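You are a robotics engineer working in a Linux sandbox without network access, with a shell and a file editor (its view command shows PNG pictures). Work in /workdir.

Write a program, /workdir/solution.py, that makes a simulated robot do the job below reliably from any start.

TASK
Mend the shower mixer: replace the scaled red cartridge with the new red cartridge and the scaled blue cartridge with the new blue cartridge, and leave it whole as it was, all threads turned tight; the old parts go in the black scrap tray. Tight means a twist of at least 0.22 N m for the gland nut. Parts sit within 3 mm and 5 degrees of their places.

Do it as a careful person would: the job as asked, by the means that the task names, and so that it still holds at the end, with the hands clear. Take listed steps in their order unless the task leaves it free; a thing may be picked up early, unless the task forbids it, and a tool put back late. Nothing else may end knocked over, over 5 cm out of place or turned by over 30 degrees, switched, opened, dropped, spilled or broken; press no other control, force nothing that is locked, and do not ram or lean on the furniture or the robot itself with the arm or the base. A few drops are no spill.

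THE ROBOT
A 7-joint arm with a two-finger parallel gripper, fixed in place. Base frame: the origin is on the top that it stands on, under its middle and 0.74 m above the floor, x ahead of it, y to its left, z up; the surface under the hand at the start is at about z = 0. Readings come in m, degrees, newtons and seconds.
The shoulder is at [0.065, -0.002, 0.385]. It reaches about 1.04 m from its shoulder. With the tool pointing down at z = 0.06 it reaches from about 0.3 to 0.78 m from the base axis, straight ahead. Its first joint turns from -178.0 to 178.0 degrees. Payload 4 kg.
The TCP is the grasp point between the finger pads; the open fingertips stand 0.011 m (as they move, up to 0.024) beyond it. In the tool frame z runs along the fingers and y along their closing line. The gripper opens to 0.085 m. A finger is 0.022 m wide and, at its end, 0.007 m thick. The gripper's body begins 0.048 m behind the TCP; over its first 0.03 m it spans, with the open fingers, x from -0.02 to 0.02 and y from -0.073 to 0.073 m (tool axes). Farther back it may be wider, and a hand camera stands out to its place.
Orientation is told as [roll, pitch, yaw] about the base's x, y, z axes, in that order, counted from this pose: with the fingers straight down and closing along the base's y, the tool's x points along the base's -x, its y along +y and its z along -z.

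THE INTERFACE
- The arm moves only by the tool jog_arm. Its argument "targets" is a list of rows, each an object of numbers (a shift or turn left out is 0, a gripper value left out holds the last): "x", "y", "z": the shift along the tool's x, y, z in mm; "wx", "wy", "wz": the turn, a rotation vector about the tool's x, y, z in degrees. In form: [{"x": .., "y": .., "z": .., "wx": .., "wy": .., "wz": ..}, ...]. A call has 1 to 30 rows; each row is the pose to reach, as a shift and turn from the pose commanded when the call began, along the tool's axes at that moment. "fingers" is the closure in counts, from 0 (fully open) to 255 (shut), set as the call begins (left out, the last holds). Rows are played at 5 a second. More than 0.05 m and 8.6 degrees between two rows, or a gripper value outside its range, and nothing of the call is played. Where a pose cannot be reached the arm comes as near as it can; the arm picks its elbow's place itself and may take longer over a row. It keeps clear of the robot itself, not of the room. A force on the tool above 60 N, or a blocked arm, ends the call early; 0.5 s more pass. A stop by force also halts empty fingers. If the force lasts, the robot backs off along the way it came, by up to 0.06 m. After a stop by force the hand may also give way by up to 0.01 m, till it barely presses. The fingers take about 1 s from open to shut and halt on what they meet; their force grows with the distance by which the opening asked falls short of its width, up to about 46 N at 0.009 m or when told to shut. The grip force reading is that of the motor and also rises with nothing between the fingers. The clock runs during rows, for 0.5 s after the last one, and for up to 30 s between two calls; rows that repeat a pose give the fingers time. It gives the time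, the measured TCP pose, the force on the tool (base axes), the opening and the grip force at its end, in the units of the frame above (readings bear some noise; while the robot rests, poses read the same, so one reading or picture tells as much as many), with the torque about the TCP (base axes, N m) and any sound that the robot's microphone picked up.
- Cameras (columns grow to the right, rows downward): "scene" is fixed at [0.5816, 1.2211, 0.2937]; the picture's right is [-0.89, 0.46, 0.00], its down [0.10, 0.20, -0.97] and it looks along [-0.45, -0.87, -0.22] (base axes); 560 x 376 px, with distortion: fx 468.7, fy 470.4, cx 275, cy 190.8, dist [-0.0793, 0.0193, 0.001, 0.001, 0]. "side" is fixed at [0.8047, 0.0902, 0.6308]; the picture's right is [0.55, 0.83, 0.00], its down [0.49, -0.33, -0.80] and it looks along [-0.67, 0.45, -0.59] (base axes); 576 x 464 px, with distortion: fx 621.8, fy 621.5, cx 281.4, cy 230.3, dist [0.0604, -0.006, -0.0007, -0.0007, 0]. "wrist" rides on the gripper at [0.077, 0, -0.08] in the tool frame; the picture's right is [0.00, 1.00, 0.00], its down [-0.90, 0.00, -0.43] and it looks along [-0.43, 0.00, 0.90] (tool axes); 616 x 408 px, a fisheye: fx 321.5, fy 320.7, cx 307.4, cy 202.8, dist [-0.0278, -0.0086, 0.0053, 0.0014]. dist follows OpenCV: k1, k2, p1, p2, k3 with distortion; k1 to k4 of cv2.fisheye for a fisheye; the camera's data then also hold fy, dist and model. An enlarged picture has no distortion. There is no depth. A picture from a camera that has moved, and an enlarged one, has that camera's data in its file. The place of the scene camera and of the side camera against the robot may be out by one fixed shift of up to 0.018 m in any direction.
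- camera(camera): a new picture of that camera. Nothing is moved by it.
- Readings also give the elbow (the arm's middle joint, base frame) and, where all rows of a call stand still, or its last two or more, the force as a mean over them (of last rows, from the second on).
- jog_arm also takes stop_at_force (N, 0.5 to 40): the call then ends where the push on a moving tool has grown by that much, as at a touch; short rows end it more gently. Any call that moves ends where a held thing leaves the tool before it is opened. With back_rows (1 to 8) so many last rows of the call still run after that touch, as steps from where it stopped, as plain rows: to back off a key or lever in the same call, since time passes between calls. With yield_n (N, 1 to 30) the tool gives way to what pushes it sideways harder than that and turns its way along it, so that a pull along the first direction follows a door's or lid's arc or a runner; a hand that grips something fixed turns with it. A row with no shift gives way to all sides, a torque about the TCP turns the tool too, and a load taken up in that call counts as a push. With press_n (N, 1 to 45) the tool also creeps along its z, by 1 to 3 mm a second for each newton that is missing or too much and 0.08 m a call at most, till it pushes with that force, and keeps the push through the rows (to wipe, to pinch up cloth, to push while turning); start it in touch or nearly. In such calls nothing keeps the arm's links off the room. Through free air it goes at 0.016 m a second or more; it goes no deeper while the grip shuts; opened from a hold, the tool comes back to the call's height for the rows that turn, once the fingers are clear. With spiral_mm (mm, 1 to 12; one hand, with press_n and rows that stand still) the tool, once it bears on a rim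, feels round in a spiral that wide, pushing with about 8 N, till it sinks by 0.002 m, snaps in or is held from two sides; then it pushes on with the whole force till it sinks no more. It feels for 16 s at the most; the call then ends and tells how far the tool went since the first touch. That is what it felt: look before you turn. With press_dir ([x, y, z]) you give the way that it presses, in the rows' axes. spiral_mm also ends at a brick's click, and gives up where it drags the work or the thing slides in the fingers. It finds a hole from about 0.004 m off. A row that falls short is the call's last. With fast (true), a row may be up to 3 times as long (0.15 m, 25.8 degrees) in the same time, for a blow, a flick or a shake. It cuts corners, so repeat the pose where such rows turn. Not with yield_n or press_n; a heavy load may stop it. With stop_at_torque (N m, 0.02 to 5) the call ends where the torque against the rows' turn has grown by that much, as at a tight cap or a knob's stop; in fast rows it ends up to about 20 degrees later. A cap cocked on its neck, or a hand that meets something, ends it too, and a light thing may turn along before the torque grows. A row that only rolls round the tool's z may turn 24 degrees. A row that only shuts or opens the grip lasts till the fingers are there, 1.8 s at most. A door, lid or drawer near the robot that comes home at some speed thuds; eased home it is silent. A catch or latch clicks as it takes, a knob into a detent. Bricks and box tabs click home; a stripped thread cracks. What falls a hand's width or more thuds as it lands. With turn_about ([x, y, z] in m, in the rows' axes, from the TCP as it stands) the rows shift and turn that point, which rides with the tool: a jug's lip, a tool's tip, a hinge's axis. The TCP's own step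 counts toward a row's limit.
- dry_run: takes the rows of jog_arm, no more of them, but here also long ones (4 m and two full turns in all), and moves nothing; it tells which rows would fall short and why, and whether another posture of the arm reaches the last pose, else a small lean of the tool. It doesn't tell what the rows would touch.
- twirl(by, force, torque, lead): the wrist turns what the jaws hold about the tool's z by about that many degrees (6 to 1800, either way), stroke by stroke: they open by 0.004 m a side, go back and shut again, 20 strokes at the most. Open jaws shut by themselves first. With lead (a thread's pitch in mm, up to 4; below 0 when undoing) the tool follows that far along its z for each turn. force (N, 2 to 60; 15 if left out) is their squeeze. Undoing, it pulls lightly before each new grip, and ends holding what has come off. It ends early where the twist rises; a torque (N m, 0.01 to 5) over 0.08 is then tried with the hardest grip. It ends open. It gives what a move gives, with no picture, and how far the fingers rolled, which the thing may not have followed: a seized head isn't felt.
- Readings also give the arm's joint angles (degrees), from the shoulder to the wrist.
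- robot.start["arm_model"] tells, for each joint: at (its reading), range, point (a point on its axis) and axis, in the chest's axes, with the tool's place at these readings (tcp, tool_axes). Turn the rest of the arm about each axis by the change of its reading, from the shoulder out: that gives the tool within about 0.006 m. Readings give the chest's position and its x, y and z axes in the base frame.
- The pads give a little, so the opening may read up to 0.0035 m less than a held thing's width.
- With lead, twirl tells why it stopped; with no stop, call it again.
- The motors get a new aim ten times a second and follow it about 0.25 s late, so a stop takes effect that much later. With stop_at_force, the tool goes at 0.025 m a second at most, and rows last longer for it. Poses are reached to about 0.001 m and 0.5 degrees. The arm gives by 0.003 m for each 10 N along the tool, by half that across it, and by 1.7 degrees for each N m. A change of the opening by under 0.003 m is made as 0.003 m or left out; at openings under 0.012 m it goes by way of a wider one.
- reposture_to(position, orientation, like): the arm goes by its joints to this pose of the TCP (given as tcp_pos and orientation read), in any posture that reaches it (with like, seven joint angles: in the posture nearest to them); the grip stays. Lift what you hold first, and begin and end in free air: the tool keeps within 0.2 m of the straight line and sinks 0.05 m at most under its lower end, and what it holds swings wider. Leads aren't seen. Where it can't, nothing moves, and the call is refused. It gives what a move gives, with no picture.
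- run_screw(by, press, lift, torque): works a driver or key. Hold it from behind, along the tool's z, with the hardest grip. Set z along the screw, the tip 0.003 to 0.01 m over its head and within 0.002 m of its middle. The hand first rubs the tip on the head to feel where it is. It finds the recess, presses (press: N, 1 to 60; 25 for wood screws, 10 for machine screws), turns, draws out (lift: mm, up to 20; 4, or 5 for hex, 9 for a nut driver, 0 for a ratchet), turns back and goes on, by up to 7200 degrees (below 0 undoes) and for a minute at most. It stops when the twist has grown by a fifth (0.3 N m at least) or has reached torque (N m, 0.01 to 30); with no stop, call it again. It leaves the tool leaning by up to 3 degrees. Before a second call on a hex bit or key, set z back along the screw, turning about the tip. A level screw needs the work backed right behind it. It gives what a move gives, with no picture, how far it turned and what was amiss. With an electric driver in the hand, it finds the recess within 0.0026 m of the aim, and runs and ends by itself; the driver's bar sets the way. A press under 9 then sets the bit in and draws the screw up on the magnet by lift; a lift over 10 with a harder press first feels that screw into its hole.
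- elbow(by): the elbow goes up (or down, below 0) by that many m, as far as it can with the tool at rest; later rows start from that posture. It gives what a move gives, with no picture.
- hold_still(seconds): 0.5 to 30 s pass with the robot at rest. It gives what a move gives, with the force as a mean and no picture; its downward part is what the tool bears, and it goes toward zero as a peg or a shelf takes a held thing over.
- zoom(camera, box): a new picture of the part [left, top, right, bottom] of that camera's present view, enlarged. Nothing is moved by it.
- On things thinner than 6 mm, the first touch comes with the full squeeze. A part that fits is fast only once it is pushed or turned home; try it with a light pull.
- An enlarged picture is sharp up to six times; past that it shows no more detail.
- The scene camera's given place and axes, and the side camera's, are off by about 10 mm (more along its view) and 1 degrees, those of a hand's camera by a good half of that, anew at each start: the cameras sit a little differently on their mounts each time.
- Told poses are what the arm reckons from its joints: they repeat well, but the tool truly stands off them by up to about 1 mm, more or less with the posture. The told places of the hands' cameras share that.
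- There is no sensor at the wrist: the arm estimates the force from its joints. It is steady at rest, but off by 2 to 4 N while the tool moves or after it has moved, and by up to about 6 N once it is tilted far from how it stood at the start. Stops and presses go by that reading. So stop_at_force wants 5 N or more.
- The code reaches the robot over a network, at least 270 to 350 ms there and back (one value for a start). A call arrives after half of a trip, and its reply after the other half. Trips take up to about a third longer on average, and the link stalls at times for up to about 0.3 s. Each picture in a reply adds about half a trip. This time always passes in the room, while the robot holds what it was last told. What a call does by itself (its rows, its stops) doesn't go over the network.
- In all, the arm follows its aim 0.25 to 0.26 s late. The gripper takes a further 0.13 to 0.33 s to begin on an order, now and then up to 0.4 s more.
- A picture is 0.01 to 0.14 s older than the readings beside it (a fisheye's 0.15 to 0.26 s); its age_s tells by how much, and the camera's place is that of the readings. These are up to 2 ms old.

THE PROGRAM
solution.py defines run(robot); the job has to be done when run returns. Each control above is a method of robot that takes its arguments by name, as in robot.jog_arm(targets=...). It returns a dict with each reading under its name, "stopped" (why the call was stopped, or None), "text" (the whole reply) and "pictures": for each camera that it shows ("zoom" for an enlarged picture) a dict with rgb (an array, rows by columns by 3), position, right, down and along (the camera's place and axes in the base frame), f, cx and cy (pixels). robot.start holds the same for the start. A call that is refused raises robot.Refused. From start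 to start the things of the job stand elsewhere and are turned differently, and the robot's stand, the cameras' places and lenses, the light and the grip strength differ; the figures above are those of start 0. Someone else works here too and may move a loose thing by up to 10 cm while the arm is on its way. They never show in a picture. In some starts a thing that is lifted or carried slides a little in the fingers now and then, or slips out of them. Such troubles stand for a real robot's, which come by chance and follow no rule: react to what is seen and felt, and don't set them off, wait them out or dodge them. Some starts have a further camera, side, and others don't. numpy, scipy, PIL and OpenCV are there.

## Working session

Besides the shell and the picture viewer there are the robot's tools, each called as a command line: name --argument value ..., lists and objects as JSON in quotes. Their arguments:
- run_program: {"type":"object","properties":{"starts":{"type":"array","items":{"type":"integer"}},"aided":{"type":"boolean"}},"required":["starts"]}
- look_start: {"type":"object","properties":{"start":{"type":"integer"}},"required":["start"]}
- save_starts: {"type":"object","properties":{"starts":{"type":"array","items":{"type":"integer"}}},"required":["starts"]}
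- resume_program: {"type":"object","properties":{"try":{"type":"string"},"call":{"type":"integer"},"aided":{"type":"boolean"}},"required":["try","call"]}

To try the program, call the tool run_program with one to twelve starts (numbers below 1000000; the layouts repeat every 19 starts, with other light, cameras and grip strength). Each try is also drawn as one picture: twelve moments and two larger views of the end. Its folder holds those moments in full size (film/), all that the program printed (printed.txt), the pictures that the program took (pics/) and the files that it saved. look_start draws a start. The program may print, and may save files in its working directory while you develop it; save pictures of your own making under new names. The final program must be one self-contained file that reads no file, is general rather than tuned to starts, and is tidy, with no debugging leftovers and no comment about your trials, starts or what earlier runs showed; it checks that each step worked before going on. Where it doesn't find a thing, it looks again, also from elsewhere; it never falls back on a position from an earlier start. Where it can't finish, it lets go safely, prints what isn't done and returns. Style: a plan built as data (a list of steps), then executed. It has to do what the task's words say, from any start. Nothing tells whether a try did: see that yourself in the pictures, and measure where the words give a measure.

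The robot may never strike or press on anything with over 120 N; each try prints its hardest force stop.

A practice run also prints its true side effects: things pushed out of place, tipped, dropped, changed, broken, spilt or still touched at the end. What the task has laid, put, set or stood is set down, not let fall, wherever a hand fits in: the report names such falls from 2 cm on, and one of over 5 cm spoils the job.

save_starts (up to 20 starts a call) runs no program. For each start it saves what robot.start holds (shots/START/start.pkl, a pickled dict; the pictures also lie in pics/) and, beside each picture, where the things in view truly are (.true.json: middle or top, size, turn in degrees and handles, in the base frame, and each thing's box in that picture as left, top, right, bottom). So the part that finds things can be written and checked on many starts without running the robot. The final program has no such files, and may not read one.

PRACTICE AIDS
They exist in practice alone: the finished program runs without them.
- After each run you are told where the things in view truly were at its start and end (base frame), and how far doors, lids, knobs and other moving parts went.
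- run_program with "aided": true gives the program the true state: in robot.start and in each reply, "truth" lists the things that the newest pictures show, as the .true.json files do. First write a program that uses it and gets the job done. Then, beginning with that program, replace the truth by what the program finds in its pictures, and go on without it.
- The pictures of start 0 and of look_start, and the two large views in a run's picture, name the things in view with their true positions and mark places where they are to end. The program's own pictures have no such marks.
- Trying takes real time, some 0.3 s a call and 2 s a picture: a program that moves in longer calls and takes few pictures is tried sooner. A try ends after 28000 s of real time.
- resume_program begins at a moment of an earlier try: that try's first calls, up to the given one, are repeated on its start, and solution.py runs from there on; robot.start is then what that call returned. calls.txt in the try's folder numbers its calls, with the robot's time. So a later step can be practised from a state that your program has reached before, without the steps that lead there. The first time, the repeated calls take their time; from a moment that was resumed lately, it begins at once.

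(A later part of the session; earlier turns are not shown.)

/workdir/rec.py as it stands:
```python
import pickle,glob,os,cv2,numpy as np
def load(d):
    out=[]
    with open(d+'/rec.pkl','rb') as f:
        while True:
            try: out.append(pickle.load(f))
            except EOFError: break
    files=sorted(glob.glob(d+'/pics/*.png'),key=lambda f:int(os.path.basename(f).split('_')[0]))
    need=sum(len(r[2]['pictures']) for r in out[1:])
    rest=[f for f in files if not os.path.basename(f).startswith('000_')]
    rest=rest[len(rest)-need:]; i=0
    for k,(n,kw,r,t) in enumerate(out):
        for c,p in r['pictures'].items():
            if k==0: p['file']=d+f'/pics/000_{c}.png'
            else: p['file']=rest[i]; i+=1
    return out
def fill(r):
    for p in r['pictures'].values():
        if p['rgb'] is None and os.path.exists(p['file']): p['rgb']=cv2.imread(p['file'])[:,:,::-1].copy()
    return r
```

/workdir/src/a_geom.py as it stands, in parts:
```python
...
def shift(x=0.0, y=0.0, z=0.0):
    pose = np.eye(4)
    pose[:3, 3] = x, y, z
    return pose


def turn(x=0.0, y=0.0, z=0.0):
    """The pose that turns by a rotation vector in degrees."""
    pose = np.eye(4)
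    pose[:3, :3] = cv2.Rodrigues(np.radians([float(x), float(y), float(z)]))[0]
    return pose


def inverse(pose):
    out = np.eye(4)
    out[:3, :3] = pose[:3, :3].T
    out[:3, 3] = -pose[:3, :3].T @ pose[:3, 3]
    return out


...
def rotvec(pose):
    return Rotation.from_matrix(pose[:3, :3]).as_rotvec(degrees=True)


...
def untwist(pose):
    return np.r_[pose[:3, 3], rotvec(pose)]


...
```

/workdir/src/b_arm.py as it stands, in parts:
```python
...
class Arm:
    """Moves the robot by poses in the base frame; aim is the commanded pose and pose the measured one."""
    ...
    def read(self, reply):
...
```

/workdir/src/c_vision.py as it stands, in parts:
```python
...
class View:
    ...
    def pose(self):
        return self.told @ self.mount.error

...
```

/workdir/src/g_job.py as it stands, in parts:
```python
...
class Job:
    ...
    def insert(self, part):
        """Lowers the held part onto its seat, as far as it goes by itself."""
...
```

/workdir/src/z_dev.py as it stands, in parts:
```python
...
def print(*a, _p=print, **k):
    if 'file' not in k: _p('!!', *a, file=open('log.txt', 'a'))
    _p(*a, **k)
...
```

View /workdir/runs/011_start0/film.png

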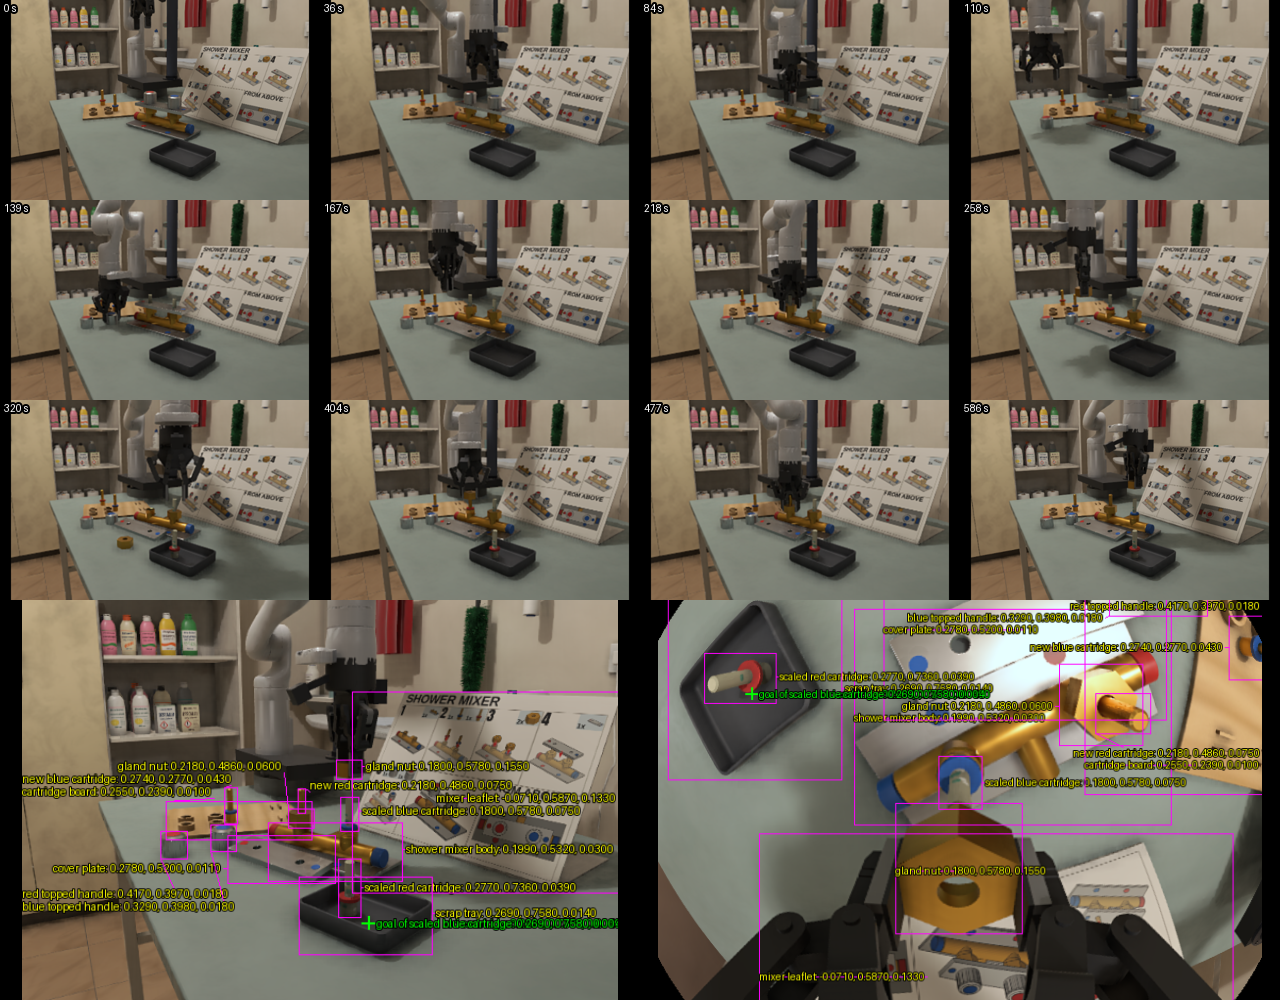

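```bash
cd /workdir && sed -n '/== fit blue gland/,$p' runs/011_start14/log.txt | cut -c1-175; sed -n '/== tighten red/,/== remove blue gland/p' runs/011_start0/log.txt | grep roll | cut -c1-150
```

```text
== fit blue gland nut #302 t714.4 real2594
  look #304 t718.4 p[284.0, 474.0, 169.0] roll-20 lean0 cam[76.6, 0.5, -80.6]
    track #304 blue gland nut: s0.53 n153 [283.4, 473.7, 0.1] y134.8 t0.0 d[0.2, -0.0, 0.1] r[-0.0, 0.0, -0.6] err [0.4, -0.3, 0.1] cpu0
  home_in #308 [0.4, 0.3, 0.2] -> None p[283.8, 474.0, 168.7] az168.7 roll-20 lean0.1 F[-0.8, 1.8, -1.0] Tz0.05 gap0.0672 q[-8, 48, -26]
  feel #309 [0.0251] -> False p[283.0, 474.0, 24.7] az25.1 roll-20 lean0.1 F[0.0, 2.5, -0.8] Tz0.2 gap0.0672 q[-5, 32, -27]
  feel #311 [0.0451] -> False p[282.9, 474.0, 45.1] az45.1 roll-20 lean0.1 F[-0.2, 2.7, -3.2] Tz0.01 gap0.0388 q[-6, 34, -26]
  look #313 t738.0 p[498.0, 520.0, 169.0] roll-16 lean0 cam[76.7, 0.7, -81.0]
    track #313 mixer: s0.58 n736 [513.8, 487.8, 0.3] y78.6 t0.0 d[0.1, -0.1, 0.7] r[-0.0, -0.1, 0.0] err [-0.2, -0.2, 0.3] cpu0
    in_hand #314 blue gland nut: s0.59 n202 [497.9, 519.8, 144.7] y123.9 t0.2 d[0.1, -0.7, 0.6] r[0.0, -0.1, 0.1] err [-1.1, -1.2, 0.7] cpu0
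  home_in #318 [-0.1, 0.1, -0.7] -> None p[523.5, 537.7, 168.3] az168.3 roll-16 lean0.4 F[-1.7, 0.5, -1.3] Tz0.02 gap0.0388 q[-4, 83, -17]
  feel #319 [0.1223] -> False p[524.0, 537.3, 122.3] az122.3 roll-16 lean0.4 F[-0.7, 2.6, -1.3] Tz0.11 gap0.0388 q[-4, 78, -17]
  home_in #322 [-0.0, -0.5, 0.9] -> None p[523.6, 537.1, 123.2] az123.2 roll-16 lean0.4 F[-0.3, 2.4, -1.2] Tz-0.06 gap0.0388 q[-4, 76, -17]
  feel #323 [0.0763] -> True p[523.7, 537.4, 80.2] az80.2 roll-16 lean0.3 F[-1.0, 3.0, 1.0] Tz0.14 gap0.0388 q[-4, 72, -17]
  look #327 t759.8 p[523.0, 538.0, 168.0] roll-16 lean0 cam[76.1, 0.3, -80.3]
    track #327 mixer: s0.66 n737 [513.5, 487.5, -0.1] y78.6 t0.0 d[-0.3, -0.3, -0.4] r[0.0, 0.0, 0.0] err [-0.5, -0.4, -0.1] cpu0
    settle #327 blue gland nut: s0.63 n134 [523.4, 536.6, 54.8] y123.8 t0.0 d[-0.1, 0.0, -0.0] r[0.0, 0.0, 0.2] err [-0.6, -0.4, -0.2] cpu0
== tighten blue gland nut #327 t759.8 real2717
  look #329 t764.6 p[524.0, 537.0, 168.0] roll105 lean0 cam[77.1, -0.6, -80.2]
    track #329 mixer: s0.59 n837 [513.9, 488.1, -0.2] y78.5 t0.0 d[0.4, 0.6, -0.0] r[0.0, -0.1, -0.1] err [-0.1, 0.1, -0.2] cpu0
    settle #329 blue gland nut: s0.61 n136 [523.7, 537.1, 55.0] y122.9 t0.0 d[-0.1, -0.0, 0.2] r[-0.0, 0.0, -0.8] err [-0.3, 0.1, 0.0] cpu0
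  home_in #333 [0.5, -0.0, 0.1] -> None p[524.2, 537.1, 168.6] az168.6 roll104 lean0.1 F[1.2, 1.2, 0.0] Tz0.18 gap0.0672 q[-32, 84, 96]
  feel #334 [0.08] -> False p[523.9, 536.5, 79.6] az80.0 roll104 lean0.1 F[-1.3, 3.0, -0.5] Tz0.13 gap0.0672 q[-31, 75, 95]
  roll #336 [253.7463, 0.002, 15.0] -> False p[524.2, 538.3, 78.8] az78.6 roll-150 lean0.1 F[0.3, 6.5, 1.6] Tz0.04 gap0.0388 q[46, 78, -138]
  roll #338 [-300.0] -> False p[524.2, 536.6, 77.7] az78.6 roll150 lean0.1 F[-0.2, 3.0, -0.2] Tz-0.01 gap0.0564 q[-36, 76, 140]
  roll #340 [300.0, 0.002, 15.0] -> False p[524.2, 537.4, 77.1] az76.9 roll-150 lean0.0 F[1.1, 3.9, -0.2] Tz0.16 gap0.0388 q[48, 79, -137]
  roll #342 [-300.0] -> False p[523.4, 536.8, 76.3] az76.9 roll150 lean0.1 F[-0.5, 2.0, -1.3] Tz-0.1 gap0.0564 q[-38, 76, 139]
  roll #344 [299.9999, 0.002, 15.0] -> False p[524.0, 536.8, 75.1] az75.3 roll-150 lean0.1 F[-0.3, 3.0, 0.4] Tz0.01 gap0.0388 q[43, 77, -138]
  roll #346 [-300.0] -> False p[524.4, 536.5, 74.6] az75.3 roll150 lean0.1 F[-0.6, 1.8, -0.7] Tz0.13 gap0.0564 q[-49, 78, 137]
  roll #348 [299.9999, 0.002, 10.0] -> True p[524.1, 537.6, 74.0] az73.9 roll-89 lean0.2 F[-2.2, 1.8, 0.6] Tz-0.66 gap0.0392 q[-21, 73, -95]
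  roll #349 [1.5] -> False p[524.1, 537.6, 74.0] az73.9 roll-89 lean0.1 F[0.3, 3.2, 0.0] Tz-0.13 gap0.0392 q[-21, 73, -95]
  roll #350 [1.5] -> False p[524.0, 537.7, 74.0] az73.9 roll-89 lean0.1 F[1.2, 3.3, -0.5] Tz0.58 gap0.0388 q[-21, 73, -95]
  roll #351 [1.5] -> False p[524.0, 537.7, 74.0] az73.9 roll-90 lean0.1 F[1.3, 2.5, 0.4] Tz0.85 gap0.0392 q[-20, 73, -96]
  look #355 t840.8 p[524.0, 538.0, 169.0] roll-92 lean0 cam[77.0, 0.8, -80.2]
    track #355 mixer: s0.62 n875 [513.4, 488.2, -0.1] y78.6 t0.0 d[-0.5, 0.0, 0.0] r[0.0, 0.0, 0.1] err [-0.6, 0.2, -0.1] cpu0
    settle #355 blue gland nut: s0.63 n134 [523.5, 537.2, 49.5] y-71.5 t0.1 d[-0.6, 0.4, 0.1] r[-0.0, -0.0, -1.3] err [-0.5, 0.2, 0.5] cpu0
== fit cover plate #355 t840.8 real2994
  look #358 t847.9 p[374.0, 504.0, 168.0] roll32 lean0 cam[76.3, -0.1, -80.2]
    track #358 cover plate: s0.94 n252 [373.6, 504.5, 0.1] y90.2 t0.0 d[0.2, -0.1, 0.0] r[0.0, 0.0, 0.0] err [-0.4, -0.5, 0.1] cpu0
  home_in #362 [0.4, 0.3, 0.2] -> None p[374.0, 504.8, 168.7] az168.7 roll32 lean0.1 F[-1.6, 0.5, -0.6] Tz0.03 gap0.0784 q[-16, 58, 23]
  feel #364 [0.0221] -> False p[373.2, 503.7, 21.7] az22.1 roll32 lean0.1 F[0.7, 2.4, -1.1] Tz0.08 gap0.0784 q[-13, 44, 21]
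  feel #366 [0.0421] -> False p[372.9, 504.0, 42.8] az42.1 roll32 lean0.4 F[-0.4, 2.2, -2.7] Tz-0.05 gap0.056 q[-14, 46, 21]
  look #368 t868.3 p[581.0, 472.0, 169.0] roll36 lean0 cam[76.3, -0.0, -80.2]
    track #368 mixer: s0.69 n380 [513.7, 487.9, -0.5] y78.5 t0.0 d[0.3, -0.3, -0.4] r[-0.0, 0.0, -0.0] err [-0.3, -0.1, -0.5] cpu0
    in_hand #368 cover plate: s0.85 n207 [580.8, 472.8, 147.0] y78.5 t0.4 d[-0.1, -0.3, -0.1] r[-0.1, 0.0, -0.1] err [-0.2, -0.1, -0.0] cpu0
  home_in #372 [-0.4, 0.6, 0.2] -> None p[513.3, 487.9, 168.7] az168.7 roll32 lean0.5 F[-0.5, 1.6, -0.9] Tz0.0 gap0.056 q[-13, 70, 26]
  feel #373 [0.1352] -> False p[513.2, 487.3, 135.2] az135.2 roll32 lean0.5 F[-0.3, 2.8, -0.7] Tz0.07 gap0.056 q[-13, 66, 26]
  home_in #376 [-0.2, -0.0, 0.1] -> None p[513.5, 487.3, 135.3] az135.3 roll32 lean0.1 F[-0.9, 2.5, -0.4] Tz-0.03 gap0.056 q[-13, 67, 26]
  feel #377 [0.0892] -> False p[514.0, 488.4, 93.1] az89.2 roll32 lean0.1 F[1.2, 2.1, 4.9] Tz0.12 gap0.056 q[-12, 63, 26]
  look #381 t889.3 p[513.0, 487.0, 168.0] roll32 lean0 cam[76.5, -0.3, -80.3]
    track #381 mixer: s0.61 n581 [514.1, 489.0, 0.2] y78.6 t0.0 d[0.4, 1.1, 0.8] r[0.0, -0.0, 0.1] err [0.1, 1.0, 0.2] cpu0
    settle #381 cover plate: s0.78 n221 [514.1, 489.0, 71.3] y78.6 t0.0 d[-0.0, 0.0, 0.0] r[-0.0, -0.0, -0.0] err [0.1, 0.0, 0.3] cpu0
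== fit red handle #381 t889.3 real3093
  look #383 t893.0 p[598.0, 383.0, 169.0] roll-5 lean0 cam[76.5, 0.3, -80.0]
    track #383 red handle: s0.82 n218 [598.1, 382.9, 0.4] y60.2 t0.0 d[0.2, 0.2, 0.2] r[0.0, 0.0, -0.0] err [0.1, -0.1, 0.4] cpu0
  home_in #384 [-0.1, 0.0, -0.7] -> None p[598.0, 382.9, 167.8] az167.8 roll-5 lean0.1 F[-1.0, 2.2, 0.5] Tz0.06 gap0.0704 q[-4, 69, -7]
  feel #385 [0.0274] -> False p[598.7, 382.3, 27.8] az27.4 roll-5 lean0.1 F[-1.6, 0.4, 0.4] Tz0.15 gap0.0704 q[-3, 56, -7]
  feel #387 [0.0474] -> False p[598.1, 382.5, 47.5] az47.4 roll-5 lean0.3 F[-1.3, 1.4, -0.7] Tz-0.16 gap0.042 q[-3, 57, -7]
  look #389 t908.9 p[484.0, 417.0, 172.0] roll4 lean0 cam[76.4, 0.3, -80.4]
    track #389 mixer: s0.64 n347 [514.2, 488.8, 0.5] y78.6 t0.1 d[0.1, -0.2, 0.3] r[0.0, 0.1, -0.0] err [0.2, 0.8, 0.5] cpu0
    in_hand #390 red handle: s0.77 n270 [484.5, 416.6, 145.2] y78.9 t0.5 d[0.2, -0.5, 0.8] r[-0.0, 0.1, -0.0] err [-0.4, -0.3, 1.2] cpu0
  home_in #394 [0.0, 0.1, -0.1] -> None p[504.3, 440.5, 171.5] az171.5 roll4 lean0.3 F[0.4, 2.0, -0.5] Tz0.07 gap0.042 q[-8, 63, 0]
  feel #395 [0.1411] -> False p[504.5, 440.0, 141.0] az141.1 roll4 lean0.3 F[0.2, 1.8, 0.0] Tz-0.01 gap0.042 q[-8, 59, 0]
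  home_in #398 [-0.3, 0.0, -0.3] -> None p[504.0, 440.4, 140.8] az140.8 roll4 lean0.1 F[0.2, 0.1, -0.9] Tz-0.01 gap0.042 q[-8, 59, 0]
  feel #399 [0.1131] -> False p[504.2, 439.5, 112.9] az113.1 roll4 lean0.1 F[-1.5, 1.4, -1.4] Tz0.14 gap0.042 q[-7, 56, -1]
    heard snap
  pressed -2.1
  look #411 t937.1 p[504.0, 440.0, 168.0] roll4 lean0 cam[76.4, 0.3, -80.2]
    track #411 mixer: s0.71 n595 [514.0, 488.0, 0.1] y78.5 t0.1 d[-0.2, -0.8, -0.3] r[0.0, -0.0, -0.0] err [-0.0, -0.0, 0.1] cpu0
    settle #411 red handle: s0.72 n218 [504.1, 438.9, 83.1] y78.5 t0.1 d[0.0, -0.0, 0.0] r[0.0, -0.0, -0.0] err [0.1, -0.1, 0.1] cpu0
== fit blue handle #411 t937.1 real3181
  look #413 t941.3 p[283.0, 382.0, 169.0] roll0 lean0 cam[76.6, 0.3, -80.3]
    track #413 blue handle: s0.70 n218 [282.7, 381.5, 0.1] y89.8 t0.0 d[0.4, -0.5, -0.1] r[-0.0, -0.0, -0.0] err [-0.3, -0.5, 0.1] cpu0
  home_in #415 [-0.1, -0.1, 0.1] -> None p[282.6, 381.4, 168.6] az168.6 roll0 lean0.1 F[-1.8, 2.2, 0.4] Tz0.04 gap0.07 q[-10, 38, -9]
  feel #416 [0.0271] -> False p[282.2, 381.3, 27.1] az27.1 roll0 lean0.1 F[0.7, 1.5, -0.9] Tz-0.11 gap0.07 q[-5, 19, -12]
  feel #418 [0.0471] -> False p[281.7, 381.9, 47.1] az47.1 roll0 lean0.2 F[-0.3, 2.0, -1.2] Tz-0.09 gap0.042 q[-6, 22, -11]
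  look #420 t959.0 p[503.0, 514.0, 170.0] roll-1 lean0 cam[76.2, 0.4, -80.4]
    track #420 mixer: s0.65 n418 [513.8, 488.4, 0.4] y78.6 t0.1 d[-0.1, 0.4, 0.3] r[-0.2, -0.0, 0.0] err [-0.2, 0.4, 0.4] cpu0
    in_hand #421 blue handle: s0.76 n265 [503.8, 514.0, 144.5] y78.5 t0.5 d[0.3, -0.4, 1.2] r[-0.1, 0.0, 0.0] err [-0.1, -0.9, 0.4] cpu0
  home_in #425 [-0.4, -0.1, -0.1] -> None p[522.9, 537.5, 170.8] az170.8 roll-1 lean0.1 F[0.0, 2.8, -0.1] Tz0.06 gap0.042 q[-7, 82, -2]
  feel #426 [0.1402] -> False p[522.6, 537.2, 139.6] az140.2 roll-1 lean0.1 F[-0.9, 1.5, -0.2] Tz0.11 gap0.042 q[-7, 78, -3]
  home_in #429 [0.7, -0.0, 0.5] -> None p[524.0, 537.6, 140.7] az140.7 roll-1 lean0.4 F[-1.4, 1.8, -2.3] Tz0.04 gap0.042 q[-7, 80, -2]
  feel #430 [0.1122] -> False p[523.5, 537.1, 111.9] az112.2 roll-1 lean0.3 F[-2.0, 1.6, -0.1] Tz0.13 gap0.042 q[-7, 76, -2]
    heard snap
  pressed -2.7
  look #443 t989.1 p[523.0, 538.0, 168.0] roll-1 lean0 cam[75.9, -0.0, -80.3]
    track #443 mixer: s0.73 n799 [513.7, 488.0, 0.2] y78.6 t0.0 d[-0.1, -0.4, -0.2] r[0.1, -0.0, 0.1] err [-0.3, -0.0, 0.2] cpu0
    settle #443 blue handle: s0.77 n218 [523.5, 536.9, 83.2] y78.6 t0.0 d[-0.0, -0.0, -0.0] r[0.0, 0.0, 0.0] err [-0.5, -0.1, 0.2] cpu0
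== inspect mixer #443 t989.1 real3299
  look #445 t992.3 p[514.0, 488.0, 171.0] roll0 lean0 cam[76.5, -0.1, -80.3]
    track #445 mixer: s0.74 n777 [514.0, 488.2, 0.3] y78.6 t0.0 d[0.3, 0.2, 0.0] r[0.0, 0.0, -0.0] err [-0.0, 0.2, 0.3] cpu0
    settle #445 cover plate: s0.72 n180 [514.4, 489.0, 71.3] y78.8 t0.0 d[0.4, 0.8, 0.0] r[-0.0, -0.0, 0.2] err [-0.6, 0.0, 0.3] cpu0
    track #445 mixer: s0.77 n775 [514.0, 488.1, 0.3] y78.6 t0.0 d[-0.0, -0.0, -0.0] r[-0.0, 0.0, 0.0] err [-0.0, 0.1, 0.3] cpu0
    settle #445 red handle: s0.78 n214 [504.3, 439.1, 83.4] y78.6 t0.0 d[0.1, 0.0, 0.1] r[-0.0, -0.0, 0.0] err [-0.7, 0.1, 0.4] cpu0
    track #445 mixer: s0.78 n775 [513.9, 488.2, 0.2] y78.6 t0.0 d[-0.0, 0.0, -0.0] r[0.0, -0.0, -0.0] err [-0.0, 0.1, 0.2] cpu0
    settle #445 blue handle: s0.71 n212 [523.8, 537.1, 83.1] y78.6 t0.0 d[-0.0, -0.0, -0.1] r[0.0, -0.0, -0.0] err [-0.2, 0.1, 0.1] cpu0
!! The mixer is mended.
END 998.0 3314
  look #178 t417.8 p[218.0, 486.0, 167.0] roll101 lean0 cam[77.2, -0.4, -80.3]
  home_in #182 [0.5, -0.7, -0.1] -> None p[218.5, 485.5, 168.4] az168.4 roll101 lean0.4 F[-1.2, 0.8, 1.8] Tz-0.06 gap0.0672 q[-27, 50, 81]
  feel #183 [0.0806] -> False p[218.4, 486.0, 80.0] az80.6 roll101 lean0.4 F[0.8, 1.6, 2.7] Tz-0.05 gap0.0672 q[-22, 40, 78]
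  roll #185 [251.3726, 0.002, 15.0] -> False p[218.4, 486.0, 78.7] az79.2 roll-151 lean0.4 F[7.3, -0.7, 0.8] Tz-0.1 gap0.0388 q[46, 50, -108]
  roll #187 [-300.0] -> False p[218.7, 486.4, 79.0] az79.2 roll150 lean0.2 F[1.5, 1.0, 2.3] Tz-0.05 gap0.0564 q[-50, 54, 106]
  roll #189 [300.0005, 0.002, 15.0] -> False p[218.5, 485.9, 76.9] az77.6 roll-150 lean0.1 F[5.1, -1.0, -1.5] Tz-0.19 gap0.0388 q[34, 43, -117]
  roll #191 [-300.0] -> False p[218.3, 486.3, 76.9] az77.6 roll150 lean0.3 F[0.1, 0.2, -0.1] Tz-0.21 gap0.0564 q[-50, 54, 106]
  roll #193 [300.0006, 0.002, 15.0] -> False p[218.7, 485.7, 75.6] az75.9 roll-150 lean0.1 F[6.0, 2.7, 0.4] Tz-0.24 gap0.0388 q[34, 43, -117]
  roll #195 [-300.0] -> False p[218.5, 485.7, 75.4] az75.9 roll150 lean0.4 F[0.4, 1.4, 1.0] Tz-0.16 gap0.0564 q[-50, 54, 106]
  roll #197 [300.0006, 0.002, 10.0] -> True p[218.9, 486.0, 73.9] az74.6 roll-85 lean0.1 F[2.6, 1.7, 1.5] Tz-0.28 gap0.0388 q[5, 35, -80]
  roll #198 [1.5] -> False p[218.9, 486.0, 73.9] az74.6 roll-86 lean0.1 F[2.2, -1.4, 0.3] Tz0.3 gap0.0388 q[5, 35, -80]
  roll #199 [1.5] -> False p[218.9, 486.0, 73.8] az74.6 roll-87 lean0.1 F[1.8, 0.7, 1.1] Tz0.2 gap0.0388 q[5, 35, -81]
  look #203 t492.2 p[219.0, 485.0, 168.0] roll-88 lean0 cam[76.7, 0.6, -80.3]
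```

```bash
cd /workdir && cat > tmp/an1.py <<'EOF'
import sys; sys.path.insert(0,'.')
from dev import *
R=rec.load(sys.argv[1]); a=Arm.__new__(Arm); a.heard=''
cmd=None; rows=[]
for i,(n,kw,r,t) in enumerate(R):
    if 'tcp_pos' not in r: continue
    a.read(r)
    if cmd is None: cmd=a.pose.copy(); continue
    if n=='jog_arm':
        q=kw['targets'][-1]
        cmd=cmd@shift(*[q.get(k,0)/1000 for k in 'xyz'])@turn(*[q.get(k,0) for k in('wx','wy','wz')])
        if r['stopped'] or 'press_n' in kw: cmd=a.pose.copy(); tag='STOP'
        else: tag=''
        e=(a.pose-cmd)[:3,3]*1000; w=rotvec(a.pose@inverse(cmd))
        d=np.linalg.norm([q.get(k,0) for k in 'xyz'])
        if int(sys.argv[2])<=i<int(sys.argv[3]): print(i,len(kw['targets']),'F' if kw.get('fast') else 's' if kw.get('stop_at_force') else '-',f'{d:.1f}',np.round(e,1),np.round(w,1),tag)
EOF
python3 tmp/an1.py runs/011_start14 356 432
```

```text
356 12 F 153.9 [ 0.9 -4.6 -0.2] [-0.  -0.3  2.1] 
359 1 F 0.2 [ 1.1 -4.6 -0.3] [-0.  -0.2  2.1] 
360 1 F 0.4 [ 0.5 -5.2 -0.6] [-0.  -0.2  1.8] 
361 1 F 0.8 [ 1.  -5.1 -0.5] [ 0.1 -0.2  1.9] 
362 1 F 0.5 [ 1.3 -4.9 -0.3] [ 0.2 -0.2  2.1] 
363 30 s 144.6 [ 1.  -5.5 -0.7] [ 0.1 -0.2  2.1] 
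364 1 s 2.0 [ 0.9 -5.5 -0.7] [ 0.2 -0.2  2.1] 
365 1 - 0.0 [ 1.1 -5.3  0. ] [0.1 0.  2.1] 
366 5 s 20.0 [ 0.6 -5.3  0.4] [-0.1  0.1  2.1] 
367 13 F 245.3 [1.4 1.5 0.4] [-0.1 -0.2  2.1] 
369 3 F 68.7 [1.1 0.1 0.1] [-0.1 -0.   2. ] 
370 1 F 1.0 [ 1.7 -0.7  0.4] [0.1 0.2 1.8] 
371 1 F 0.9 [ 1.6 -0.4 -0. ] [-0.3  0.1  1.6] 
372 1 F 0.5 [1.2 0.2 0.2] [ 0.1 -0.1  2. ] 
373 7 s 33.5 [ 1.1 -0.3  0.2] [-0.  -0.3  1.9] 
374 1 F 0.5 [ 1.  -1.5 -0.5] [-0.  -0.2  2.1] 
375 1 F 1.4 [ 1.5 -0.6  0.3] [-0.1 -0.1  1.8] 
376 1 F 1.4 [ 1.4 -0.7  0.5] [-0.1 -0.   1.8] 
377 18 s 46.1 [1.9 0.3 4.4] [-0.  -0.3  1.8] 
378 1 - 0.0 [1.9 0.2 4.3] [-0.  -0.2  1.8] 
379 3 F 79.4 [ 1.2 -0.7 -0.1] [-0.  -0.2  1.8] 
380 1 - 0.0 [ 1.2 -0.7  0. ] [-0.  -0.2  1.8] 
382 7 F 134.5 [4.6 2.  1.1] [ 0.1 -0.1  1.7] 
384 1 F 0.9 [4.4 2.  0.4] [ 0.2 -0.1  1.6] 
385 30 s 140.4 [5.3 1.8 0.8] [ 0.2 -0.1  1.6] 
386 1 - 0.0 [5.1 1.9 0.7] [-0.2 -0.3  1.6] 
387 5 s 20.0 [4.7 2.  0.5] [-0.2 -0.3  1.6] 
388 11 F 172.3 [ 3.3 -1.4 -0.2] [-0.3  0.1  1.9] 
391 2 F 30.3 [ 2.6 -0.5 -1. ] [-0.1  0.2  1.7] 
392 1 F 0.6 [ 2.6 -0.2  0.1] [-0.4 -0.1  2.1] 
393 1 F 1.1 [ 2.7 -0.2  0. ] [-0.1 -0.   1.8] 
394 1 F 0.2 [ 2.8 -0.1 -0.1] [0.1 0.1 1.6] 
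395 7 s 30.4 [ 2.9 -0.6 -0.1] [0.1 0.1 1.6] 
396 1 F 0.5 [ 2.9 -1.   0.5] [-0.1 -0.2  1.9] 
397 1 F 0.8 [ 2.8 -0.6  1. ] [-0.1 -0.2  1.9] 
398 1 F 0.6 [ 2.6 -0.6  0.7] [-0.  -0.1  1.8] 
399 12 s 27.7 [ 2.8 -1.5  0.6] [-0.  -0.1  1.8] 
400 1 - 2.5 [ 3.  -1.4  1.6] [-0.1 -0.2  1.8] 
401 1 - 2.5 [ 3.1 -1.4  4. ] [-0.1 -0.2  1.8] 
402 1 - 2.5 [ 3.2 -1.3  6.4] [-0.1 -0.2  1.8] 
403 1 - 2.5 [ 3.3 -1.3  8.9] [-0.1 -0.2  1.8] 
404 1 - 2.5 [ 3.3 -1.3 11.3] [-0.1 -0.2  1.8] 
405 1 - 2.5 [ 3.3 -1.3 13.7] [-0.1 -0.2  1.8] 
406 1 - 2.5 [ 3.5 -0.9 13.1] [-0.  -0.3  1.8] 
407 1 - 12.3 [ 3.5 -1.   0.8] [-0.  -0.3  1.8] 
408 1 - 0.0 [ 2.7 -1.4  0.6] [-0.  -0.3  1.8] 
409 3 F 60.6 [ 2.6 -1.5  0.8] [ 0.  -0.4  1.8] 
410 1 - 0.0 [ 2.6 -1.5  0.3] [-0.  -0.3  1.8] 
412 9 F 229.2 [ 4.6 -8.   0.1] [-0.2 -0.1  2. ] 
414 1 F 1.1 [ 4.5 -8.3  0.1] [-0.1 -0.3  1.7] 
415 1 F 0.3 [ 4.4 -8.4  0.2] [-0.1 -0.4  1.9] 
416 30 s 141.5 [ 5.  -8.8  0.2] [-0.1 -0.4  1.9] 
417 1 - 0.0 [ 4.8 -9.   0. ] [-0.  -0.3  1.9] 
418 5 s 20.0 [ 4.4 -8.1  0.2] [ 0.  -0.4  1.9] 
419 14 F 286.7 [-0.2 -1.1 -0.3] [-0.1  0.   1.8] 
422 2 F 30.7 [-0.5 -0.  -0.1] [-0.1 -0.1  1.8] 
423 1 F 0.7 [-0.7 -0.2  0.3] [-0.1 -0.2  1.7] 
424 1 F 0.5 [-0.2  0.1  0.6] [-0.1 -0.3  1.7] 
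425 1 F 0.7 [-0.6 -0.   0.5] [-0.1 -0.4  1.6] 
426 7 s 30.6 [-0.6 -0.4 -0. ] [-0.2 -0.4  1.6] 
427 1 F 1.0 [-0.4 -0.1  0.5] [-0.2 -0.5  1.6] 
428 1 F 0.7 [-0.5 -0.5 -0.2] [-0.  -0.2  1.9] 
429 1 F 0.9 [ 0.2 -0.5  0.3] [0.  0.2 1.8] 
430 12 s 28.5 [-0.4 -1.   0. ] [-0.   0.1  1.8] 
431 1 - 2.5 [-0.1 -0.9  1. ] [0.  0.  1.8] 
```

```bash
cd /workdir && cat > tmp/an2.py <<'EOF'
import sys; sys.path.insert(0,'.')
from dev import *
for run in sys.argv[1:]:
    R=rec.load(run); a=Arm.__new__(Arm); a.heard=''; out=[]
    for i,(n,kw,r,t) in enumerate(R):
        if 'tcp_pos' in r: a.read(r)
        if 'wrist' in r['pictures']:
            p=r['pictures']['wrist']; T=shift(*p['position']); T[:3,:3]=Rotation.from_matrix(np.column_stack([p[k] for k in('right','down','along')])).as_matrix()
            out.append(inverse(a.pose)@T)
            if i<4: print(n,sorted(r.keys()), {k:v for k,v in p.items() if k not in('rgb','file')} if i else '')
    d=np.array([untwist(o@inverse(out[0])) for o in out[1:]])*[1e3,1e3,1e3,1,1,1]
    print(run,np.round(out[0][:3,3]*1000,2),'mean',d.mean(0).round(2),'sd',d.std(0).round(2))
EOF
python3 tmp/an2.py runs/011_start14 runs/011_start0 runs/011_start3 runs/011_start4 | cut -c1-520; python3 tmp/an1.py runs/011_start14 0 33
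```

```text
start ['chest axes', 'chest position', 'elbow', 'finger_gap', 'force', 'grasp_force', 'joint angles', 'orientation', 'pictures', 'stopped', 't', 'tcp_pos', 'text', 'torque', 'truth'] 
camera ['pictures', 'stopped', 'taken', 'text', 'truth'] {'position': array([ 0.6716, -0.0007,  0.4623]), 'right': array([ 0.0016, -1.    ,  0.0007]), 'down': array([-0.9978, -0.0015,  0.0669]), 'along': array([-0.0669, -0.0008, -0.9978]), 'f': 321.5, 'cx': 307.4, 'cy': 202.8, 'fy': 320.7, 'dist': array([-0.0278, -0.0086,  0.0053,  0.0014]), 'model': 'fisheye', 'age_s': 0.167}
runs/011_start14 [ 77.16  -0.5  -80.23] mean [-0.61  0.75 -0.12  0.04 -0.03 -0.05] sd [0.39 0.35 0.34 0.06 0.03 0.04]
start ['chest axes', 'chest position', 'elbow', 'finger_gap', 'force', 'grasp_force', 'joint angles', 'orientation', 'pictures', 'stopped', 't', 'tcp_pos', 'text', 'torque', 'truth'] 
camera ['pictures', 'stopped', 'taken', 'text', 'truth'] {'position': array([0.1656, 0.6019, 0.4631]), 'right': array([ 0.9848, -0.1736, -0.0025]), 'down': array([-0.1732, -0.983 ,  0.0597]), 'along': array([-0.0128, -0.0584, -0.9983]), 'f': 321.5, 'cx': 307.4, 'cy': 202.8, 'fy': 320.7, 'dist': array([-0.0278, -0.0086,  0.0053,  0.0014]), 'model': 'fisheye', 'age_s': 0.228}
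runs/011_start0 [ 77.5   -0.22 -80.4 ] mean [-0.87  0.08  0.14  0.11 -0.01 -0.04] sd [0.28 0.45 0.22 0.05 0.07 0.09]
start ['chest axes', 'chest position', 'elbow', 'finger_gap', 'force', 'grasp_force', 'joint angles', 'orientation', 'pictures', 'stopped', 't', 'tcp_pos', 'text', 'torque', 'truth'] 
camera ['pictures', 'stopped', 'taken', 'text', 'truth'] {'position': array([0.1662, 0.6016, 0.4627]), 'right': array([ 0.9843, -0.1766,  0.0007]), 'down': array([-0.1763, -0.9823,  0.0636]), 'along': array([-0.0105, -0.0627, -0.9979]), 'f': 321.5, 'cx': 307.4, 'cy': 202.8, 'fy': 320.7, 'dist': array([-0.0278, -0.0086,  0.0053,  0.0014]), 'model': 'fisheye', 'age_s': 0.226}
runs/011_start3 [ 77.2   -0.64 -80.2 ] mean [-0.48  0.58  0.08 -0.03  0.09  0.01] sd [0.28 0.32 0.23 0.04 0.05 0.04]
start ['chest axes', 'chest position', 'elbow', 'finger_gap', 'force', 'grasp_force', 'joint angles', 'orientation', 'pictures', 'stopped', 't', 'tcp_pos', 'text', 'torque', 'truth'] 
camera ['pictures', 'stopped', 'taken', 'text', 'truth'] {'position': array([0.6703, 0.0006, 0.4633]), 'right': array([ 0.0033, -1.    , -0.0019]), 'down': array([-0.9982, -0.0034,  0.0597]), 'along': array([-0.0597,  0.0017, -0.9982]), 'f': 321.5, 'cx': 307.4, 'cy': 202.8, 'fy': 320.7, 'dist': array([-0.0278, -0.0086,  0.0053,  0.0014]), 'model': 'fisheye', 'age_s': 0.244}
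runs/011_start4 [ 77.56   0.64 -80.23] mean [-0.61 -1.13 -0.11  0.01 -0.05 -0.04] sd [0.33 0.45 0.11 0.04 0.03 0.03]
1 2 F 44.1 [-0.3  0.1  0.1] [-0.  -0.1 -0. ] 
2 15 F 201.5 [-0.2 -0.1 -0.5] [0.  0.2 0. ] 
4 9 F 266.3 [-0.   0.4  0.1] [-0.   0.3 -0.1] 
6 9 F 265.8 [-0.3  0.5  0.1] [-0.2  0.1  0. ] 
8 9 F 256.0 [-0.4  0.3 -0.8] [ 0.  -0.1  0.1] 
10 17 F 412.9 [ 0.1 -0.1 -0.7] [0.1 0.1 0.1] 
12 10 F 1.5 [ 0.2 -0.5 -0.1] [-0.1 -0.3 -0.2] 
14 10 F 0.8 [ 0.2 -0.3 -0.2] [ 0.  -0.1 -0.2] 
17 11 F 50.9 [0.  0.4 0.2] [ 0.1 -0.1 -0.1] 
19 1 F 0.9 [ 0.7 -0.2 -0.5] [ 0.2 -0.1  0. ] 
20 1 F 1.1 [ 0.4  0.1 -0.3] [ 0.2 -0.2  0.2] 
21 1 F 0.5 [-0.4 -0.3  0.1] [ 0.   0.1 -0.2] 
22 1 F 1.0 [-0.2  0.  -0.1] [ 0.1  0.  -0. ] 
23 14 s 58.1 [ 0.2 -0.5 -0.8] [ 0.1  0.  -0. ] 
24 1 - 0.0 [-0.4  0.2 -0.3] [ 0.1  0.1 -0. ] 
25 13 s 61.1 [ 0.3 -0.2  0.1] [ 0.1  0.1 -0. ] 
26 6 F 108.6 [ 0.2  0.6 -0.4] [-0.   0.1 -0.2] 
29 1 F 1.3 [ 0.2  0.2 -0.8] [ 0.  0. -0.] 
30 1 F 0.7 [ 0.   0.6 -0.7] [ 0.  -0.   0.2] 
31 1 F 0.5 [ 0.2  0.  -0.7] [ 0.1 -0.1 -0.2] 
32 1 F 0.6 [-0.2  0.4 -0.4] [ 0.1 -0.2 -0.1] 
```

```bash
cd /workdir && cat > tmp/an3.py <<'EOF'
import sys; sys.path.insert(0,'.')
from dev import *
for run in sys.argv[1:]:
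    R=rec.load(run); a=Arm.__new__(Arm); a.heard=''; cmd=None; A=[];B=[];C=[]
    for i,(n,kw,r,t) in enumerate(R):
        if 'tcp_pos' in r: a.read(r)
        if cmd is None: cmd=a.pose.copy(); print('start',r['tcp_pos'],r['orientation']); continue
        if n=='jog_arm':
            q=kw['targets'][-1]
            cmd=cmd@shift(*[q.get(k,0)/1000 for k in 'xyz'])@turn(*[q.get(k,0) for k in('wx','wy','wz')])
            if r['stopped']: break
            C.append(untwist(inverse(cmd)@a.pose))
        if n=='elbow': break
        if 'wrist' in r['pictures']:
            p=r['pictures']['wrist']; T=shift(*p['position']); T[:3,:3]=Rotation.from_matrix(np.column_stack([p[k] for k in('right','down','along')])).as_matrix()
            A.append(inverse(cmd)@T); B.append(inverse(a.pose)@T)
    k=[1e3,1e3,1e3,1,1,1]
    for nm,X in(('cam-cmd',A),('cam-read',B)):
        d=np.array([untwist(o@inverse(X[0])) for o in X])*k; print(run,nm,len(X),'sd',d.std(0).round(2),(np.mean([o[:3,3] for o in X],0)*1000).round(2))
    print('   read-cmd',len(C),(np.array(C)*k).std(0).round(2),(np.array(C)*k).mean(0).round(2))
EOF
python3 tmp/an3.py runs/011_start* runs/010_start* runs/008_start[12]
```

```text
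start [0.2104, 0.4092, 0.337] [0.1, 0.0, 0.1]
runs/011_start0 cam-cmd 6 sd [0.47 0.43 0.36 0.08 0.07 0.13] [ 76.68   0.22 -80.51]
runs/011_start0 cam-read 6 sd [0.14 0.38 0.23 0.07 0.06 0.16] [ 76.58   0.06 -80.41]
   read-cmd 8 [0.32 0.31 0.39 0.12 0.09 0.14] [ 0.04  0.07 -0.14 -0.01 -0.02  0.01]
start [0.5175, 0.1657, 0.3359] [0.0, -0.1, 0.0]
runs/011_start14 cam-cmd 6 sd [0.5  0.39 0.31 0.1  0.16 0.14] [ 76.79   0.11 -79.92]
runs/011_start14 cam-read 6 sd [0.41 0.29 0.15 0.03 0.03 0.04] [ 76.65   0.32 -80.4 ]
   read-cmd 8 [0.25 0.34 0.34 0.08 0.13 0.12] [-0.02 -0.13  0.25 -0.03 -0.11  0.01]
start [-0.027, 0.4427, 0.3421] [-0.1, 0.0, 0.0]
runs/011_start3 cam-cmd 3 sd [0.22 0.24 0.22 0.09 0.15 0.14] [ 76.22   0.09 -80.79]
runs/011_start3 cam-read 3 sd [0.19 0.28 0.2  0.04 0.05 0.04] [ 76.61  -0.02 -80.42]
   read-cmd 5 [0.27 0.11 0.27 0.12 0.15 0.14] [-0.12 -0.03 -0.21  0.02  0.04  0.02]
start [0.5356, 0.0953, 0.3374] [0.1, -0.1, 0.0]
runs/011_start4 cam-cmd 4 sd [0.39 0.2  0.3  0.05 0.14 0.12] [ 77.08  -0.23 -80.41]
runs/011_start4 cam-read 4 sd [0.32 0.17 0.11 0.02 0.02 0.04] [ 76.93  -0.57 -80.18]
   read-cmd 6 [0.24 0.33 0.3  0.05 0.11 0.07] [ 0.14  0.05 -0.13  0.06 -0.01  0.02]
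start [0.0833, 0.4521, 0.2919] [0.0, 0.1, -0.1]
runs/010_start15 cam-cmd 2 sd [0.21 0.15 0.89 0.04 0.   0.03] [ 76.24  -0.53 -81.02]
runs/010_start15 cam-read 2 sd [0.18 0.12 0.4  0.01 0.   0.  ] [ 76.45   0.25 -80.1 ]
   read-cmd 6 [0.35 0.08 0.45 0.06 0.06 0.08] [-0.09 -0.37 -0.66 -0.13 -0.   -0.04]
start [-0.0225, 0.459, 0.2604] [-0.1, 0.0, 0.0]
runs/010_start17 cam-cmd 2 sd [0.01 0.26 0.11 0.02 0.02 0.03] [ 75.99   1.06 -80.73]
runs/010_start17 cam-read 2 sd [0.1  0.03 0.39 0.03 0.01 0.07] [ 76.7    0.58 -80.37]
   read-cmd 6 [0.31 0.2  0.38 0.08 0.06 0.07] [-0.66  0.02 -0.11  0.21  0.04 -0.07]
start [0.536, 0.0922, 0.3334] [0.1, -0.1, 0.0]
runs/010_start7 cam-cmd 2 sd [0.32 0.03 0.27 0.03 0.04 0.03] [ 76.14  -0.16 -79.57]
runs/010_start7 cam-read 2 sd [0.23 0.02 0.41 0.01 0.01 0.07] [ 76.45  -0.43 -79.97]
   read-cmd 21 [0.42 0.35 0.39 0.07 0.12 0.06] [-0.09  0.34  0.4  -0.13  0.07 -0.02]
start [0.1301, 0.5262, 0.2575] [0.0, 0.0, 0.0]
runs/010_start9 cam-cmd 2 sd [0.03 0.   0.26 0.03 0.02 0.02] [ 76.39   0.08 -80.51]
runs/010_start9 cam-read 2 sd [0.01 0.02 0.19 0.01 0.01 0.08] [ 76.35  -0.03 -79.97]
   read-cmd 6 [0.25 0.19 0.33 0.08 0.12 0.07] [ 0.02  0.11 -0.05 -0.02  0.05 -0.03]
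start [0.1692, 0.4305, 0.3167] [0.1, 0.0, 0.0]
runs/008_start1 cam-cmd 9 sd [0.58 0.42 0.35 0.09 0.13 0.07] [ 77.34  -0.31 -80.14]
runs/008_start1 cam-read 9 sd [0.39 0.35 0.36 0.08 0.05 0.08] [ 77.21  -0.31 -80.15]
   read-cmd 12 [0.41 0.3  0.36 0.1  0.1  0.12] [-0.03 -0.01 -0.11  0.03 -0.07 -0.03]
start [0.1312, 0.4126, 0.3316] [0.1, 0.0, 0.0]
runs/008_start2 cam-cmd 9 sd [0.31 0.22 0.24 0.17 0.16 0.12] [ 77.05  -0.11 -79.73]
runs/008_start2 cam-read 9 sd [0.27 0.41 0.34 0.06 0.08 0.09] [ 77.1   -0.24 -80.05]
   read-cmd 12 [0.32 0.34 0.37 0.15 0.1  0.1 ] [-0.07  0.1   0.16  0.   -0.05  0.01]
```

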